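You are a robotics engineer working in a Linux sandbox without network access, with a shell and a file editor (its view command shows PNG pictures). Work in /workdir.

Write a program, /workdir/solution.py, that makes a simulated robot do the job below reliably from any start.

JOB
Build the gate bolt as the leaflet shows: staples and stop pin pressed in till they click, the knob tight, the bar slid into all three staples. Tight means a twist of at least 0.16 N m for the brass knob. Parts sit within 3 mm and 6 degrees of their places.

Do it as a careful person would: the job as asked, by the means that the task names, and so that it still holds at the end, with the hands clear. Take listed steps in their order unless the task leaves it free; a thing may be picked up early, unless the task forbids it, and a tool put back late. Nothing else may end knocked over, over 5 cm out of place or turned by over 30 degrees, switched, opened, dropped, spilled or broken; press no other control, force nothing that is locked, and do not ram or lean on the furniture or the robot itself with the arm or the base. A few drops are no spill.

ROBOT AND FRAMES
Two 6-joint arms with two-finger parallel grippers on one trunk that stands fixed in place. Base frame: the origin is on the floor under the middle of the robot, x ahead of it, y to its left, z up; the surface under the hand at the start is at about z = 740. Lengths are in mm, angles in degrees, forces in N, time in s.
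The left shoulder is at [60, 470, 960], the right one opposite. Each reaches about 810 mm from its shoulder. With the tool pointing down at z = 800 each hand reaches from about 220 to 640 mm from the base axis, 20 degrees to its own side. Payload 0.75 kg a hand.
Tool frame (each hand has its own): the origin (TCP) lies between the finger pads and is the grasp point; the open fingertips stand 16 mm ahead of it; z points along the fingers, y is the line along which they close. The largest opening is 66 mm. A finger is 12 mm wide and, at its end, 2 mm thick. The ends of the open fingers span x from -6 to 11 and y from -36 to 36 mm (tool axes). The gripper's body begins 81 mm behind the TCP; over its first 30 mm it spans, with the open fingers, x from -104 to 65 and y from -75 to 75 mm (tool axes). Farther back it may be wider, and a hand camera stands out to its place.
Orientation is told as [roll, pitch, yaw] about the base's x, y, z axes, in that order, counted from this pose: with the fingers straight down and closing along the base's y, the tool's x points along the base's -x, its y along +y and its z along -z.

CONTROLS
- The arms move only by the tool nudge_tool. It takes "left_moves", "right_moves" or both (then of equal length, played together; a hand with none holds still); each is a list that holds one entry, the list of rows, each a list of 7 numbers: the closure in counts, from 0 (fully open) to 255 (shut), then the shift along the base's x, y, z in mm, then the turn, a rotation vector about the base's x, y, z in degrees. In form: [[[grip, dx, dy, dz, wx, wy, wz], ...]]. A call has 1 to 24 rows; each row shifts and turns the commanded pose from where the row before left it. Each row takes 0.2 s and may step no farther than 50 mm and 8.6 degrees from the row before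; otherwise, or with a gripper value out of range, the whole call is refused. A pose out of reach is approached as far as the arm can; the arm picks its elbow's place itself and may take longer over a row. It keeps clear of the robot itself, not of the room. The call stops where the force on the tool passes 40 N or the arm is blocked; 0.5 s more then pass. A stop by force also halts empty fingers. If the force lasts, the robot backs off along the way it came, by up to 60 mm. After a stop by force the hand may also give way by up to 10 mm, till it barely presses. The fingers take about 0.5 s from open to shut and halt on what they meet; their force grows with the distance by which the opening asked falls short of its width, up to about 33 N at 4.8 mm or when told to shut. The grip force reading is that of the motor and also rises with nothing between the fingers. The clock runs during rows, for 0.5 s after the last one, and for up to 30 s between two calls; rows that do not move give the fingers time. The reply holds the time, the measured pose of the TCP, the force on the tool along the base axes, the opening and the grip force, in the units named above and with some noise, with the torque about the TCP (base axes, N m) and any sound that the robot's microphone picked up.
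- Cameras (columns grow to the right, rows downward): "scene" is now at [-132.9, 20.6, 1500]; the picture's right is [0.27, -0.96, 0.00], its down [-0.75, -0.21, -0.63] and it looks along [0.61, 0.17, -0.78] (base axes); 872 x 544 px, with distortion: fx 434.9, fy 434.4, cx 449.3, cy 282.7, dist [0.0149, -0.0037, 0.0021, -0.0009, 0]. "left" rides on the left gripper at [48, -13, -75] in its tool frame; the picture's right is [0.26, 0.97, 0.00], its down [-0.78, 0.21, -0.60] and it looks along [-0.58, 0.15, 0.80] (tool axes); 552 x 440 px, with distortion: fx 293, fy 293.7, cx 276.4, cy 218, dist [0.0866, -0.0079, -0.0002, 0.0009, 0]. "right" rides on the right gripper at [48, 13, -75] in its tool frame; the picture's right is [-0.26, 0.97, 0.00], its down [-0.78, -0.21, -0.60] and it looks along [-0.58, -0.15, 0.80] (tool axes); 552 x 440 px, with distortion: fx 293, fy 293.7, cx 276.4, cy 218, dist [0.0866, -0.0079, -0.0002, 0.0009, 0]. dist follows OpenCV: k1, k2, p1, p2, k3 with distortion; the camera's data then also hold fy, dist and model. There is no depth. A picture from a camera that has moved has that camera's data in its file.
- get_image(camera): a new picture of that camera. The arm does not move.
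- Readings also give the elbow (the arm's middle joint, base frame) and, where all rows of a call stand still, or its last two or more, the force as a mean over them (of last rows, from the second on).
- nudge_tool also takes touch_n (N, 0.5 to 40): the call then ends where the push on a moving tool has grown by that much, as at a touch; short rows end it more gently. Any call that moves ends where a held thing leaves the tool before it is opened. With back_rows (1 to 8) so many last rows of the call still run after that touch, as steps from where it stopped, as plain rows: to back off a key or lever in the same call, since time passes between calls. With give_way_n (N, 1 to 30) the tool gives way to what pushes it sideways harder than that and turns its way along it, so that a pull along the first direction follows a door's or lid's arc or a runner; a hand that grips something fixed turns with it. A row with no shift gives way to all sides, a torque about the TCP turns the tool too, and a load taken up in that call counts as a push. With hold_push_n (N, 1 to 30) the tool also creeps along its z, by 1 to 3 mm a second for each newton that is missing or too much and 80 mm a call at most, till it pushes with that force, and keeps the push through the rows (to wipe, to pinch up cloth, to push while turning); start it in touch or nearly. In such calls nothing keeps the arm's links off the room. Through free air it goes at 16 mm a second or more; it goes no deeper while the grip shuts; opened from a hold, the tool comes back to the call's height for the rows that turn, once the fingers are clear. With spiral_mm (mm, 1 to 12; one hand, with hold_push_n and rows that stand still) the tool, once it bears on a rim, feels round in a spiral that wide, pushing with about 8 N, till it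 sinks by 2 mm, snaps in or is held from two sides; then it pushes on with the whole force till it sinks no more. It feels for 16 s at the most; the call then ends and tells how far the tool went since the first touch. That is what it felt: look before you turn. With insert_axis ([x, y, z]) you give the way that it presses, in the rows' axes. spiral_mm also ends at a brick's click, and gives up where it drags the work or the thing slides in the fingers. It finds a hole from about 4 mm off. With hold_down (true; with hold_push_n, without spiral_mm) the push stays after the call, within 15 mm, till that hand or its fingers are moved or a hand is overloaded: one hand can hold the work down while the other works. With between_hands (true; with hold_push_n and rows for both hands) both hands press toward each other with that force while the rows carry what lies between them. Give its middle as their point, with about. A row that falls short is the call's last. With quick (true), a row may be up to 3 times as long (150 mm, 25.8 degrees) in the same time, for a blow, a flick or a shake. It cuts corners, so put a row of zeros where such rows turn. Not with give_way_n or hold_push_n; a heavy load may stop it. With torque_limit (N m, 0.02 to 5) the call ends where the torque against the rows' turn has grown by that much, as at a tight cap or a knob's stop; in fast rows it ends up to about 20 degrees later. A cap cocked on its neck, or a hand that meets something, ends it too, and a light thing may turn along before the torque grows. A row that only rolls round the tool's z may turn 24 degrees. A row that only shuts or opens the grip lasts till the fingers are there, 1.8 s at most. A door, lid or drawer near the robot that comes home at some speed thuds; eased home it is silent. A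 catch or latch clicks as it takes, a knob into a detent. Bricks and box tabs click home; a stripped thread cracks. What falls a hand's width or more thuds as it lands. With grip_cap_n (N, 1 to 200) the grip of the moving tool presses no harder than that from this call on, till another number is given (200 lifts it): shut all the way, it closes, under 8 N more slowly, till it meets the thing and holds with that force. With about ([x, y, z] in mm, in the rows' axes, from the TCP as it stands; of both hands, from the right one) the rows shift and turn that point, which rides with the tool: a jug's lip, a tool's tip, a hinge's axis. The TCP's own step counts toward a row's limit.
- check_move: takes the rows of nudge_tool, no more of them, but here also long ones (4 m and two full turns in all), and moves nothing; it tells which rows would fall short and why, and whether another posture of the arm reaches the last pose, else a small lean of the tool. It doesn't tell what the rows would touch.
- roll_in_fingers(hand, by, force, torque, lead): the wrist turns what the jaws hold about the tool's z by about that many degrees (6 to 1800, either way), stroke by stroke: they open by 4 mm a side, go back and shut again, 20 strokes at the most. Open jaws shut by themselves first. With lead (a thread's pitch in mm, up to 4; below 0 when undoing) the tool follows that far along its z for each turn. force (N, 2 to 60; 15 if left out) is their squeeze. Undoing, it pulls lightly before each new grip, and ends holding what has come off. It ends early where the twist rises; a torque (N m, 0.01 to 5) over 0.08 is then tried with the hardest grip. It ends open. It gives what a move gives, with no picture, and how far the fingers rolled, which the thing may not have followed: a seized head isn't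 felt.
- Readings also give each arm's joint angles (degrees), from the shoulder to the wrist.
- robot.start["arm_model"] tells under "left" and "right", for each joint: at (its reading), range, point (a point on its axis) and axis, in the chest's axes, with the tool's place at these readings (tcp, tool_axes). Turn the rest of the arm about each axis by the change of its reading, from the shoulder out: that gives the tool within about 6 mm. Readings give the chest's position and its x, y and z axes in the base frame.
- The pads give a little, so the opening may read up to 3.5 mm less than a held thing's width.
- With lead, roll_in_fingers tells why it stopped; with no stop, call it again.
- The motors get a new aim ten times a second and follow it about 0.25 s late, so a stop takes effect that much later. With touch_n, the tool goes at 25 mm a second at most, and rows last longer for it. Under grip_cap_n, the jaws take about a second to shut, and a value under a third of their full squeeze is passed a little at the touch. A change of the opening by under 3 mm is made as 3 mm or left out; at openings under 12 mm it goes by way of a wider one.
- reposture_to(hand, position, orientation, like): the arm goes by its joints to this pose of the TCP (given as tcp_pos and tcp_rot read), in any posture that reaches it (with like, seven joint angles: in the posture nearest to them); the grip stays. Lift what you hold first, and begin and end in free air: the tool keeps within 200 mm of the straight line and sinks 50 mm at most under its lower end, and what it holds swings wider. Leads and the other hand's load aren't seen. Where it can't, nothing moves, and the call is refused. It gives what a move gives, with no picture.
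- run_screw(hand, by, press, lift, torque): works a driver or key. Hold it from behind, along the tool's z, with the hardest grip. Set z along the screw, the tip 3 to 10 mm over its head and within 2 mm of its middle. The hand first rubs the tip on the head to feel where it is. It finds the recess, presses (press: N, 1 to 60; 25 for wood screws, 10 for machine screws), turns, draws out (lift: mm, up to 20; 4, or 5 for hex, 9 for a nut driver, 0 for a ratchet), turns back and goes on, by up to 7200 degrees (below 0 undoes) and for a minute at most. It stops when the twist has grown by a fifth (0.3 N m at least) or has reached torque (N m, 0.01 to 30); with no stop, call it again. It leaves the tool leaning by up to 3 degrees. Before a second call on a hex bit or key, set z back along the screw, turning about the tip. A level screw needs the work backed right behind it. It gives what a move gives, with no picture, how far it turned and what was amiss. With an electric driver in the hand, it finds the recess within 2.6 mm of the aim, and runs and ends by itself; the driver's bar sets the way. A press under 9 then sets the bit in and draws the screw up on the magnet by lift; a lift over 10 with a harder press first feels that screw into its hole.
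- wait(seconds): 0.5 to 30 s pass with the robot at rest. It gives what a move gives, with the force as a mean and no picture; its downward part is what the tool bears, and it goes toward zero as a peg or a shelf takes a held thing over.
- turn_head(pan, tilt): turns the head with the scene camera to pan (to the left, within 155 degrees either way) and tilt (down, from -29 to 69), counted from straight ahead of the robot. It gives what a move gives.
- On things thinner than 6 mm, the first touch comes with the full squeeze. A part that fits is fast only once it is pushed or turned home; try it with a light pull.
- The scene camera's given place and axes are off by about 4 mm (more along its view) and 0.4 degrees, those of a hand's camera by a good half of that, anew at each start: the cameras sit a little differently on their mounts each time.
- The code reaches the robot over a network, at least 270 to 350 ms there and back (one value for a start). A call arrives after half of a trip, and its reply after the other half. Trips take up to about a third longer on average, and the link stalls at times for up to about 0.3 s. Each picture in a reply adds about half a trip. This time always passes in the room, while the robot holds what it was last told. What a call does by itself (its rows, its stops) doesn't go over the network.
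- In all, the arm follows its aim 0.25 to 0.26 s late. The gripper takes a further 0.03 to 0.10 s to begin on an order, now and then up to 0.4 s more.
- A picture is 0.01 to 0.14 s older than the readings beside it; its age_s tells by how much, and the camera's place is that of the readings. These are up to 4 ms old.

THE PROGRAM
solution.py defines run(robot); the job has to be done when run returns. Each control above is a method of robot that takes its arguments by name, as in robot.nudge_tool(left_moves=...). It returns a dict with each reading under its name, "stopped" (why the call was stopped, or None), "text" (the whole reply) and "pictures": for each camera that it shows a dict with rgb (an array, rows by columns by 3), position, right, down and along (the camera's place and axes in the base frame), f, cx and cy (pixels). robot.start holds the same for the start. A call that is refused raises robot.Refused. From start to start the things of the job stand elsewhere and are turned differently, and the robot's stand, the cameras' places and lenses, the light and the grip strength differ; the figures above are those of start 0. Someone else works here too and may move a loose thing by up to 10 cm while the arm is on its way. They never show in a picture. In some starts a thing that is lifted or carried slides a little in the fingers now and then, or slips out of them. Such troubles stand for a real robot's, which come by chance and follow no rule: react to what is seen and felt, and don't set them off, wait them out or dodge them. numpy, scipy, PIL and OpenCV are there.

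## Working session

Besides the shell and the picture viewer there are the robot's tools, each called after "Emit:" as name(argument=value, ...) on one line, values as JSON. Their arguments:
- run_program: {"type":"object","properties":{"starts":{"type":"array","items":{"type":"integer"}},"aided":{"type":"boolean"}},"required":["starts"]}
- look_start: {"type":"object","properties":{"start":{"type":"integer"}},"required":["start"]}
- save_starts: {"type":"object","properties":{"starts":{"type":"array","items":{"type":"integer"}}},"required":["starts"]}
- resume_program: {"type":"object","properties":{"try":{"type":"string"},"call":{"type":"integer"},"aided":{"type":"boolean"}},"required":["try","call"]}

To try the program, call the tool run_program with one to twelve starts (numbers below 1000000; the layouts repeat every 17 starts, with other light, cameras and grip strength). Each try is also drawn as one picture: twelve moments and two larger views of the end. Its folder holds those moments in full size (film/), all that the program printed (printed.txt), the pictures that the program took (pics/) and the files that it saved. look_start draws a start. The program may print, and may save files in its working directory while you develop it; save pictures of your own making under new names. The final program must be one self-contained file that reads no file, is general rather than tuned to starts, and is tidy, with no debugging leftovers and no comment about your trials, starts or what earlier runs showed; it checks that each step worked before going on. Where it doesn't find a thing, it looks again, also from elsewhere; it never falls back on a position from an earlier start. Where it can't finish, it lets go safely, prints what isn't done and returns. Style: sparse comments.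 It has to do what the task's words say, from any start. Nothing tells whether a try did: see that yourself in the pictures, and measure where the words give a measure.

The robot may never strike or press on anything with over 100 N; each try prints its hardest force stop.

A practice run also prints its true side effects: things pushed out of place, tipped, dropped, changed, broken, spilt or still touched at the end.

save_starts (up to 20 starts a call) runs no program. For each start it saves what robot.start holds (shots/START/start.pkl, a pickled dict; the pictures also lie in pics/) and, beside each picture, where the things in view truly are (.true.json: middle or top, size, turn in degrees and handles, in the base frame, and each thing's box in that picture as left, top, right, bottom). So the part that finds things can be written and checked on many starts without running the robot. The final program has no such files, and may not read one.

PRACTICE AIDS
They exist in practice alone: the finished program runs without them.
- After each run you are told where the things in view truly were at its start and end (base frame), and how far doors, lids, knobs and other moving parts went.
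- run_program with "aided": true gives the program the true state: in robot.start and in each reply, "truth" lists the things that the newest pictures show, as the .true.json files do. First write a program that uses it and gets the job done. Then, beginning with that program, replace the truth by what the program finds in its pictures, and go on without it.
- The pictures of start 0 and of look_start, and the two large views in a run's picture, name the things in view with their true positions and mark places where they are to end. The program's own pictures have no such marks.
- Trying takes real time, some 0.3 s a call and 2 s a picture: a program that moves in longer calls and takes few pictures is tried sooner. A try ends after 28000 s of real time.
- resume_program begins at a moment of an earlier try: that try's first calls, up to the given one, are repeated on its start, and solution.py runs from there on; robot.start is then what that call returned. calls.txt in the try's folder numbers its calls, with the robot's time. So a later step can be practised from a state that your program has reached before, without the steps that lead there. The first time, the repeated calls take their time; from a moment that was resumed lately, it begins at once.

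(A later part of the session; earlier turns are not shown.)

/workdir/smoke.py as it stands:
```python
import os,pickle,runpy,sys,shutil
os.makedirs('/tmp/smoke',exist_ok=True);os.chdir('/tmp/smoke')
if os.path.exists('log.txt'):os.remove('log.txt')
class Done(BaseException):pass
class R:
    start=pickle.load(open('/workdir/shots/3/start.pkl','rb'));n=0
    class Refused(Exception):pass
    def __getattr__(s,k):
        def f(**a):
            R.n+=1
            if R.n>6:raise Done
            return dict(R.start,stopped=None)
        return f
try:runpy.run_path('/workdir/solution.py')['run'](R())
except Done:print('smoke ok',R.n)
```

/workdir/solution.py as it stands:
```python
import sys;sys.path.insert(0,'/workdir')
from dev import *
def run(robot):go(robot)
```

```bash
cd /workdir && wc -l src/*.py && ls runs | tail -14 && for s in 43 45 49 50; do echo "== $s"; grep -E '^#####|TROUBLE|\*\*\*|FINAL' runs/044_start$s/log.txt | cut -c1-200; done
```

```text
  149 src/a_geom.py
   71 src/b_shapes.py
  206 src/c_vision.py
   85 src/d_calib.py
  221 src/e_arm.py
  137 src/f_room.py
  100 src/h_find.py
  262 src/i_survey.py
  269 src/j_job.py
  135 src/k_board.py
  321 src/l_build.py
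 1956 total
042_start9
043_start9
044_start34
044_start39
044_start40
044_start41
044_start43
044_start44
044_start45
044_start47
044_start48
044_start49
044_start50
044_start6
== 43
##### find_the_board 0 t 0.0 real 0 cpu 1
##### find_the_parts 52 t 84.2 real 74 cpu 11
##### choose_an_arm 88 t 269.9 real 126 cpu 17
##### bring_the_board_within_reach 88 t 269.9 real 131 cpu 19
##### lay_the_back_plate_on_its_pegs 147 t 417.2 real 194 cpu 27
      *** 164 [] stopped in row 7 (left hand): the held thing left the tool; the commanded pose is now the measured one
TROUBLE 164 lay_the_back_plate_on_its_pegs the left arm was stopped: stopped in row 7 (left hand): the held thing left the tool; the commanded pose is now the measured one
      *** 197 [] stopped in row 5 (left hand): the held thing left the tool; the commanded pose is now the measured one
TROUBLE 197 lay_the_back_plate_on_its_pegs the left arm was stopped: stopped in row 5 (left hand): the held thing left the tool; the commanded pose is now the measured one
##### lay_the_keeper_plate_on_its_pegs 219 t 564.7 real 249 cpu 36
      *** 233 [] stopped in row 6 (left hand): the held thing left the tool; the commanded pose is now the measured one
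TROUBLE 233 lay_the_keeper_plate_on_its_pegs the left arm was stopped: stopped in row 6 (left hand): the held thing left the tool; the commanded pose is now the measured one
      *** 261 [] stopped in row 5 (left hand): the held thing left the tool; the commanded pose is now the measured one
TROUBLE 261 lay_the_keeper_plate_on_its_pegs the left arm was stopped: stopped in row 5 (left hand): the held thing left the tool; the commanded pose is now the measured one
      *** 288 [] stopped in row 5 (left hand): the held thing left the tool; the commanded pose is now the measured one
TROUBLE 288 lay_the_keeper_plate_on_its_pegs the left arm was stopped: stopped in row 5 (left hand): the held thing left the tool; the commanded pose is now the measured one
      *** 315 [] stopped in row 6 (left hand): the held thing left the tool; the commanded pose is now the measured one
TROUBLE 315 lay_the_keeper_plate_on_its_pegs the left arm was stopped: stopped in row 6 (left hand): the held thing left the tool; the commanded pose is now the measured one
TROUBLE 332 lay_the_keeper_plate_on_its_pegs the keeper plate has moved
##### press_staple_1_in 385 t 892.6 real 363 cpu 50
      *** 464 ['heard: snap'] None
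##### press_staple_2_in 466 t 1052.0 real 419 cpu 56
      *** 540 ['heard: snap'] None
##### press_staple_3_in 542 t 1204.6 real 473 cpu 63
      *** 628 ['heard: snap'] None
##### start_the_bar 630 t 1388.6 real 542 cpu 69
      *** 662 ['heard: pop'] None
##### press_the_staple_home_again 671 t 1467.6 real 574 cpu 71
      *** 685 ['heard: snap'] None
##### press_the_staple_home_again 687 t 1498.5 real 584 cpu 72
##### press_the_staple_home_again 704 t 1528.0 real 595 cpu 72
##### slide_the_bar_in 723 t 1561.0 real 606 cpu 73
      *** 744 ['heard: pop'] None
      *** 746 ['heard: snap'] None
##### press_the_staple_home_again 777 t 1675.1 real 652 cpu 76
##### press_the_staple_home_again 795 t 1709.0 real 664 cpu 76
##### press_the_staple_home_again 813 t 1745.2 real 677 cpu 77
##### set_the_knob 829 t 1775.8 real 691 cpu 78
TROUBLE 940 set_the_knob the knob does not go in
FINAL [('back plate', [-10.0, 0.1, 2.0], 0), ('keeper plate', [102.4, -0.1, 2.0], 180), ('bar', [22.1, -0.1, 11.0], 0), ('staple', [102.4, -0.1, 6.0], 0), ('staple', [-55.3, 1.2, 6.0], 0), ('staple', 
== 45
##### find_the_board 0 t 0.0 real 0 cpu 1
##### find_the_parts 53 t 80.6 real 69 cpu 11
##### choose_an_arm 82 t 236.1 real 104 cpu 16
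##### bring_the_board_within_reach 82 t 236.1 real 114 cpu 19
##### lay_the_back_plate_on_its_pegs 165 t 428.1 real 204 cpu 31
      *** 179 [] stopped in row 13 (left hand): the held thing left the tool; the commanded pose is now the measured one
TROUBLE 179 lay_the_back_plate_on_its_pegs the left arm was stopped: stopped in row 13 (left hand): the held thing left the tool; the commanded pose is now the measured one
##### lay_the_keeper_plate_on_its_pegs 229 t 556.0 real 252 cpu 37
      *** 247 [] stopped in row 6 (left hand): the held thing left the tool; the commanded pose is now the measured one
TROUBLE 247 lay_the_keeper_plate_on_its_pegs the left arm was stopped: stopped in row 6 (left hand): the held thing left the tool; the commanded pose is now the measured one
##### press_staple_1_in 296 t 692.3 real 303 cpu 42
      *** 318 [] stopped in row 5 (left hand): the held thing left the tool; the commanded pose is now the measured one
TROUBLE 318 press_staple_1_in the left arm was stopped: stopped in row 5 (left hand): the held thing left the tool; the commanded pose is now the measured one
      *** 375 ['heard: snap'] None
##### press_staple_2_in 377 t 847.0 real 360 cpu 47
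      *** 459 ['heard: snap'] None
##### press_staple_3_in 461 t 1025.3 real 422 cpu 53
      *** 535 ['heard: snap'] None
##### start_the_bar 537 t 1180.2 real 476 cpu 57
      *** 555 [] stopped in row 4 (left hand): the held thing left the tool; the commanded pose is now the measured one
TROUBLE 555 start_the_bar the left arm was stopped: stopped in row 4 (left hand): the held thing left the tool; the commanded pose is now the measured one
      *** 597 ['heard: pop'] None
TROUBLE 608 start_the_bar the bar is not where it was put
##### press_the_staple_home_again 666 t 1452.1 real 589 cpu 74
TROUBLE 727 press_the_staple_home_again the staple does not click home
FINAL [('back plate', [-10.0, -0.5, 2.0], 0), ('keeper plate', [101.0, -0.5, 2.0], 0), ('bar', [-114.8, 1.5, 9.0], 4), ('staple', [102.3, -0.3, 6.0], 0), ('staple', [-172.8, 3.2, -1.0], 4), ('staple',
== 49
##### find_the_board 0 t 0.0 real 0 cpu 0
TROUBLE 17 find_the_board the left camera does not see the board as expected
##### find_the_parts 77 t 152.1 real 97 cpu 15
##### choose_an_arm 112 t 300.2 real 142 cpu 21
##### bring_the_board_within_reach 112 t 300.2 real 146 cpu 22
##### lay_the_back_plate_on_its_pegs 230 t 581.6 real 264 cpu 39
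##### lay_the_keeper_plate_on_its_pegs 268 t 649.2 real 289 cpu 41
##### press_staple_1_in 322 t 742.9 real 328 cpu 44
      *** 377 ['heard: snap'] None
##### press_staple_2_in 379 t 851.1 real 369 cpu 46
      *** 462 ['heard: snap'] None
##### press_staple_3_in 464 t 1019.9 real 430 cpu 52
      *** 544 ['heard: snap'] None
##### start_the_bar 546 t 1193.2 real 487 cpu 58
TROUBLE 695 start_the_bar there is no good grip on the bar
TROUBLE 774 start_the_bar a pose is out of reach
TROUBLE 808 start_the_bar a pose is out of reach
TROUBLE 840 start_the_bar a pose is out of reach
TROUBLE 871 start_the_bar a pose is out of reach
TROUBLE 902 start_the_bar a pose is out of reach
FINAL [('back plate', [-10.2, 0.2, 2.0], 0), ('keeper plate', [102.4, 0.8, 2.0], 0), ('bar', [2.2, 68.4, -19.0], 90), ('staple', [101.6, -0.4, 6.0], 0), ('staple', [34.5, -0.0, 6.0], 0), ('staple', [-
== 50
##### find_the_board 0 t 0.0 real 0 cpu 1
##### find_the_parts 50 t 81.7 real 61 cpu 9
##### choose_an_arm 83 t 195.6 real 97 cpu 14
##### bring_the_board_within_reach 83 t 233.8 real 101 cpu 16
      *** 130 [] stopped in row 2 (right hand): the held thing left the tool; the commanded pose is now the measured one
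TROUBLE 130 bring_the_board_within_reach the right arm was stopped: stopped in row 2 (right hand): the held thing left the tool; the commanded pose is now the measured one
TROUBLE 137 bring_the_board_within_reach the board has moved
TROUBLE 145 bring_the_board_within_reach the board has moved
TROUBLE 152 bring_the_board_within_reach the board has moved
TROUBLE 160 bring_the_board_within_reach the board has moved
TROUBLE 169 bring_the_board_within_reach the board has moved
FINAL [('back plate', [586.8, 108.9, -12.0], 10), ('keeper plate', [403.4, 93.7, -12.0], 0), ('bar', [286.5, 259.4, -22.0], 0), ('staple', [181.9, 125.7, -21.0], 90), ('staple', [114.5, 259.4, -21.0],
```

```bash
cd /workdir && cat dev.py && cat build.sh && cat L
```

```text
import sys,pickle,glob,time,json,os
for _f in sorted(glob.glob('/workdir/src/*.py')): exec(compile(open(_f).read(),_f,'exec'))
np.set_printoptions(precision=2,suppress=True,linewidth=170)
def log(*a):
    with open('log.txt','a') as f: print(*a,file=f)
def draw(v,shape,z=2,im=None,col=(0,0,255),M=np.eye(4)):
    if im is None:im=cv2.resize((255*(v.rgb[:,:,::-1]/255)**.75).astype(np.uint8),None,fx=z,fy=z,interpolation=cv2.INTER_CUBIC)
    for u in v.outline(shape,M)[1]:cv2.circle(im,tuple(np.round(((u+.5)*z-.5)*8).astype(int)),5,col,-1,cv2.LINE_AA,3)
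    return im
def cut(im,uv,z,w,h=None):
    h=h or w;return cv2.getRectSubPix(im,(w,h),(float(uv[0]*z),float(uv[1]*z)))
def sheet(ims,cols,out='/workdir/v/a.png'):
    ims=list(ims)
    H=max(i.shape[0] for i in ims);W=max(i.shape[1] for i in ims)
    ims=[np.pad(i,((0,H-i.shape[0]),(0,W-i.shape[1]),(0,0))) for i in ims]
    while len(ims)%cols:ims.append(np.zeros_like(ims[0]))
    cv2.imwrite(out,np.vstack([np.hstack(ims[k:k+cols]) for k in range(0,len(ims),cols)]))
def pack(v):
    return dict(rgb=v.rgb,position=v.told[:3,3],right=v.told[:3,0],down=v.told[:3,1],along=v.told[:3,2],f=v.K[0,0],fy=v.K[1,1],cx=v.K[0,2],cy=v.K[1,2],dist=v.dist,extra={k:getattr(v,k) for k in ('camera','state','eye','opening','tool','hidden') if hasattr(v,k)})
def unpack(p):
    v=View(p);v.__dict__.update(p.get('extra',{}));return v
def roughmask(v):
    m=((v.maps['steel']>.6)&(v.maps['light']<np.percentile(v.maps['light'],2)+1.1)).astype(np.uint8);t=np.zeros_like(m)
    for poly in ([(0,110),(180,110),(180,170),(20,440),(0,440)],[(320,195),(335,162),(380,165),(552,260),(552,440),(380,440)]):
        p=np.array(poly)
        if v.camera=='right':p=p*[-1,1]+[552,0]
        cv2.fillPoly(t,[p],1)
    v.hidden=cv2.dilate(m&t,np.ones((7,7),np.uint8));return v
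class Counted:
    def __init__(s,r,n=0):s.r=r;s.n=n;s.start=r.start;s.Refused=r.Refused
    def __getattr__(s,k):
        if k.startswith('__') or k in('r','truth','last'):raise AttributeError(k)
        f=getattr(s.r,k)
        def g(**a):
            s.n+=1;r=f(**a);s.last=r
            if isinstance(r,dict) and r.get('truth'):s.truth=r['truth']
            return r
        return g
    def __getstate__(s):return {'n':s.n}
    def __setstate__(s,d):s.__dict__.update(d)

KIND={'oak show board':BOARD,'back plate':BACK,'keeper plate':KEEPER,'slide bar':BAR,'guide staple':STAPLE,'brass knob':KNOB,'stop pin':PIN,'plate rest':REST,'staple rack':RACK}
NAME={'oak show board':'board','back plate':'back plate','keeper plate':'keeper plate','slide bar':'bar','guide staple':'staple','brass knob':'knob','stop pin':'pin','plate rest':'rest','staple rack':'rack'}
def from_truth(t):
    n=t['name'];c=np.array(t['centre'],float);Z=turn(z=t['yaw'])
    if n=='leaflet':return None
    if n in('guide staple','brass knob','stop pin'):M=pose(c)@Z@turn(y=90)@shift(z={'g':-1.1,'b':-12.8,'s':-5}[n[0]])
    elif n=='oak show board':M=pose([c[0],c[1],768])@Z
    elif n=='slide bar':M=pose(c)@Z
    else:M=pose(c)@Z@shift(z=-t['size'][2]/2)
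    return KINDS[NAME[n]].at(M)
def snap(a,name):
    v=a.look();pickle.dump(pack(v),open(f'view_{name}.pkl','wb'));return v
def show(a,tag=''):
    r=a.reply;h=a.hand
    log(tag,'tip',apply(a.tool,TIP),'F',np.array(r[h+'_wrist_force']),'M',np.array(r[h+'_moment']),'o',a.opening,'g',r[h+'_grasp_force'],'t',r['t'],'stop',r['stopped'])
def save(name,robot,*state):pickle.dump((robot.n,state),open(f'ck_{name}.pkl','wb'));log('ck',name,robot.n)
def tru(robot,name):
    return [(t['centre'],t['yaw'],t['tilt'],t['foot_top_z']) for t in robot.truth if name in t['name']]
def film(a,name,shapes=()):
    v=snap(a,name);im=draw(v,[],2)
    for s in shapes:im=draw(v,s,2,im)
    cv2.imwrite(f'f_{name}.png',im);return v

def best(a,cands):
    return max(cands,key=lambda c:min(a.ease(c[0]),25)-c[1])[0]
def sound(a):
    t=[l for l in a.reply['text'].split('\n') if not l.startswith(('left','right','chest','head','t:'))]
    if t:log('   TEXT',t)
def load(robot,path):
    n,state=pickle.load(open('/workdir/runs/'+path+'.pkl','rb'));state[0].place_bases();return (Counted(robot,n),*state)
def resume_arm(robot,h,cal):
    a=Arm(robot,h,cal);a.grip=int(np.clip(255*(1-a.opening/65.9),0,255)) if robot.start[h+'_grasp_force']<10 else 255;return a

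# ---- tracing
import traceback
_fit=fit;TR={'job_step':'','n':0,'depth':0,'fits':[],'job':None}
def fit(views,shape,guess,spread,reaches=NEAR,start=None):
    f=_fit(views,shape,guess,spread,reaches,start);TR['fits'].append((views,shape,guess,f));TR['fits']=TR['fits'][-200:];return f
def brief(x):
    if isinstance(x,Arm):return x.hand
    if isinstance(x,Thing):return x.name+str(np.round(x.centre).astype(int))
    if isinstance(x,Grip):return f'grip(z{np.round(x.pose[:3,2],2)},o{x.opening:.0f},w{x.weight:.2f})'
    if isinstance(x,np.ndarray) and x.shape==(4,4):return f'@{np.round(x[:3,3],1)}'
    if isinstance(x,np.ndarray):return str(np.round(x,1)) if x.size<8 else '[..]'
    if isinstance(x,list) and len(x)>4:return ''
    if isinstance(x,(tuple,list)):return '('+','.join(map(brief,x[:4]))+')'
    if isinstance(x,(float,np.floating)):return f'{x:.2f}'
    if isinstance(x,(int,str,bool,np.bool_)) or x is None:return str(x)
    return type(x).__name__
def traced(cls,name,pics=False,after=None):
    if not hasattr(cls,name):return
    f=getattr(cls,name)
    def g(self,*a,**k):
        n0=self.robot.n;ind='  '*TR['depth'];t0=time.process_time()
        if pics:TR['fits']=[]
        if name=='see_board' and TR['depth']>0 and not pics:return f(self,*a,**k)
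        if name in HEAD:log(f'{ind}{n0} > {name}',*map(brief,a))
        TR['depth']+=1;r=None
        try:
            r=f(self,*a,**k);return r
        except Trouble as e:
            r='!! '+str(e);raise
        finally:
            TR['depth']-=1;dt=time.process_time()-t0
            if self.robot.n>n0 or name not in('park','open_to'):log(f'{ind}{n0}-{self.robot.n} {name}',*([] if name in HEAD else map(brief,a)),'=>',brief(r),after(self,a,k) if after else '',f'cpu{dt:.1f}' if dt>1.5 else '')
            if pics and TR['fits']:
                by={}
                for x in TR['fits']:
                    key=(len(x[1]),id(x[0][0].rgb))
                    if key not in by or x[3].score>=by[key][3].score:by[key]=x
                ims={}
                for vs,sh,gs,ft in by.values():
                    log(f'{ind}    fit[{len(sh)}]x{len(TR["fits"])} s={ft.score:.2f} n={ft.count} d=',np.r_[ft.pose[:3,3]-gs[:3,3],rotvec(ft.pose[:3,:3]@gs[:3,:3].T)].round(1))
                    for v in vs:ims[id(v.rgb)]=draw(v,sh,1.5,ims.get(id(v.rgb)),M=ft.pose)
                for j,im in enumerate(ims.values()):cv2.imwrite(f'f{self.robot.n:04d}_{name}{j}.jpg',im)
                pickle.dump([([pack(v) for v in vs],sh,gs,ft.pose) for vs,sh,gs,ft in by.values()],open(f'v{self.robot.n:04d}_{name}.pkl','wb'))
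    g.__name__=name;setattr(cls,name,g)
HEAD=('pick','move','fetch','insert','press','put_down','pull','slide','recover','seek','make_room','turn_over','drag','tighten','let_go')
for _n in HEAD+('plan_move','park','turn_knob','choose_builder','calibrate'):traced(Job,_n)
for _n in('examine','confirm','sight','see_bar','see_knob','sight_mark','review','find_bore'):traced(Job,_n,True)
_sb=Job.see_board
def _sb2(job,*v):
    B=job.board.pose;_sb(job,*v);log('  '*TR['depth'],'see_board s=%.2f'%TR['fits'][-1][3].score,untwist(inv(B)@job.board.pose).round(1))
Job.see_board=_sb2
def _miss(a,ar,k):
    pt=k.get('point',next((x for x in ar[1:] if isinstance(x,np.ndarray)),TIP));return f"miss {a.miss(ar[0],pt).round(1)} F{a.reply[a.hand+'_wrist_force']}"
traced(Arm,'settle',after=_miss);traced(Arm,'lower',after=_miss);traced(Arm,'travel',after=lambda a,ar,k:f'q{a.q.round(0)} t{a.reply["t"]}')
traced(Arm,'shove');traced(Arm,'open_to',after=lambda a,ar,k:f'o={a.opening}')
_read=Arm.read
def _r(a,reply):
    n=len(a.sounds);_read(a,reply)
    if a.sounds[n:] or reply.get('stopped'):log('      ***',a.robot.n,a.sounds[n:],reply.get('stopped'))
Arm.read=_r
def keep(job,name):
    pickle.dump(job,open(f'ck_{name}.pkl','wb'));log('=== ck',name,job.robot.n)
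def restore(robot,path):
    job=pickle.load(open('/workdir/runs/'+path+'.pkl','rb'));job.robot.__init__(robot,job.robot.n)
    for t in job.things+job.lost+[a.part for a in(job.left,job.right) if a.part]:
        if t.name in KINDS and t.name not in WOOD:t.__dict__.update(KINDS[t.name].at(t.pose).__dict__)
    job.__dict__.setdefault('shunned',collections.deque(maxlen=4))
    job.things=[ROBOT if t.name=='robot' else t for t in job.things]
    return job
def truth(job,*names):
    job.robot.get_image(camera='scene')
    log('TRUTH',[(t['name'],t['centre'],t['yaw'],t['tilt'],t['foot_top_z']) for t in job.robot.truth if any(n in t['name'] for n in names)])
def one(job,name):return min((t for t in job.things if t.name==name),key=lambda t:-t.centre[1])
_send=Arm.send
def _s(a,aims,*ar,**k):
    r=_send(a,aims,*ar,**k)
    if TR['job_step']=='tighten_the_knob' and a.grip==255:log('         tw',a.robot.n,'q6 %.1f aim %.1f'%(a.q[5],a.aim[5]),a.reply[a.hand+'_moment'],a.reply[a.hand+'_wrist_force'],a.opening)
    if TR.get('verbose') or abs(a.aim-a.q).max()>7:log('       send',a.robot.n,len(aims),'aim',a.aim.round(1),'q',a.q.round(1),'raw',a.reply[a.hand+'_joint angles'],[l for l in a.reply['text'].split('\n') if not l.startswith(('left_','right_','chest','head','t:'))])
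    return r
Arm.send=_s
def resync(a):
    q=a.q.copy();r=a.reply;h=a.hand
    a.read(a.robot.reposture_to(hand=h,position=r[h+'_tcp_pos'],orientation=r[h+'_tcp_rot'],like=r[h+'_joint angles']));a.aim=q;a.bias=a.aim-a.q;log('resync',a.bias)
def retry(job,f,n=3):
    for k in range(n):
        try:return f()
        except Trouble as e:
            log('TROUBLE',e)
            if k==n-1:raise
            for a in(job.left,job.right):
                if a.part:
                    if a.opening>3:raise
                    job.things.append(a.part);a.part=None
                if a.tip[2]<830:a.open_to(40);a.rise(40)

class Enough(Exception):pass
_attempt=Job.attempt
def _att(job,step,*a):
    name=TR['job_step']=job.todo[0][0].replace(' ','_');log('\n#####',name,job.robot.n,'t',job.builder.reply['t'],'real',round(time.time()-TR.setdefault('t0',time.time())),'cpu',round(time.process_time()));keep(job,name)
    def st(*a):
        try:return step(*a)
        except Trouble as e:
            log('TROUBLE',job.robot.n,name,e);TR['troubles']=TR.get('troubles',0)+1
            if TR['troubles']>TR.get('patience',7) or job.robot.n>1700:raise Enough(str(e))
            raise
    return _attempt(job,st,*a)
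Job.attempt=_att
def print(*a,**k):
    import builtins
    if not(a and str(a[0]).startswith('Trying')):builtins.print(*a,**k)
def final(job):
    r=job.robot.get_image(camera='scene')
    if r.get('truth'):
        b=[t for t in r['truth'] if 'board' in t['name']][0];B=pose((*b['centre'][:2],768),(0,0,b['yaw']))
        log('FINAL',[(NAME.get(t['name']),apply(inv(B),t['centre']).round(1).tolist(),t['tilt']) for t in r['truth'] if NAME.get(t['name']) not in(None,)+WOOD])
def go(robot,path=None,until=None):
    job=restore(robot,path) if path else Job(Counted(robot))
    if path:
        steps=list(job.steps());job.todo=[([s for s in steps if s[0]==t[0]]+[t])[0] for t in job.todo]
    if until:job.todo=job.todo[:[s[0] for s in job.todo].index(until)+1]
    try:job.build();print('BUILT');log('BUILT')
    except (Trouble,Enough) as e:print('GAVE UP',job.todo[0][0],e);log('GAVE UP',e)
    except Exception:log(traceback.format_exc());print('CRASH',traceback.format_exc()[-300:])
    keep(job,'end');job.withdraw();final(job);return job
Job.g=lambda s:None
#!/bin/bash
# build.sh dev | final
cd /workdir
if [ "$1" = dev ]; then printf "import sys;sys.path.insert(0,'/workdir')\nfrom dev import *\ndef run(robot):go(robot$2)\n" > solution.py
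else cat src/*.py > solution.py; fi
python3 smoke.py
#!/bin/bash
# L run [grep -v pattern]
cat /workdir/runs/$1*/log.txt | grep -Ev "park .* None|${2:-zzzz}" | sed 's/(board[^)]*) //; s/=> None//; s/  */ /2g' | cut -c1-${W:-170}
```

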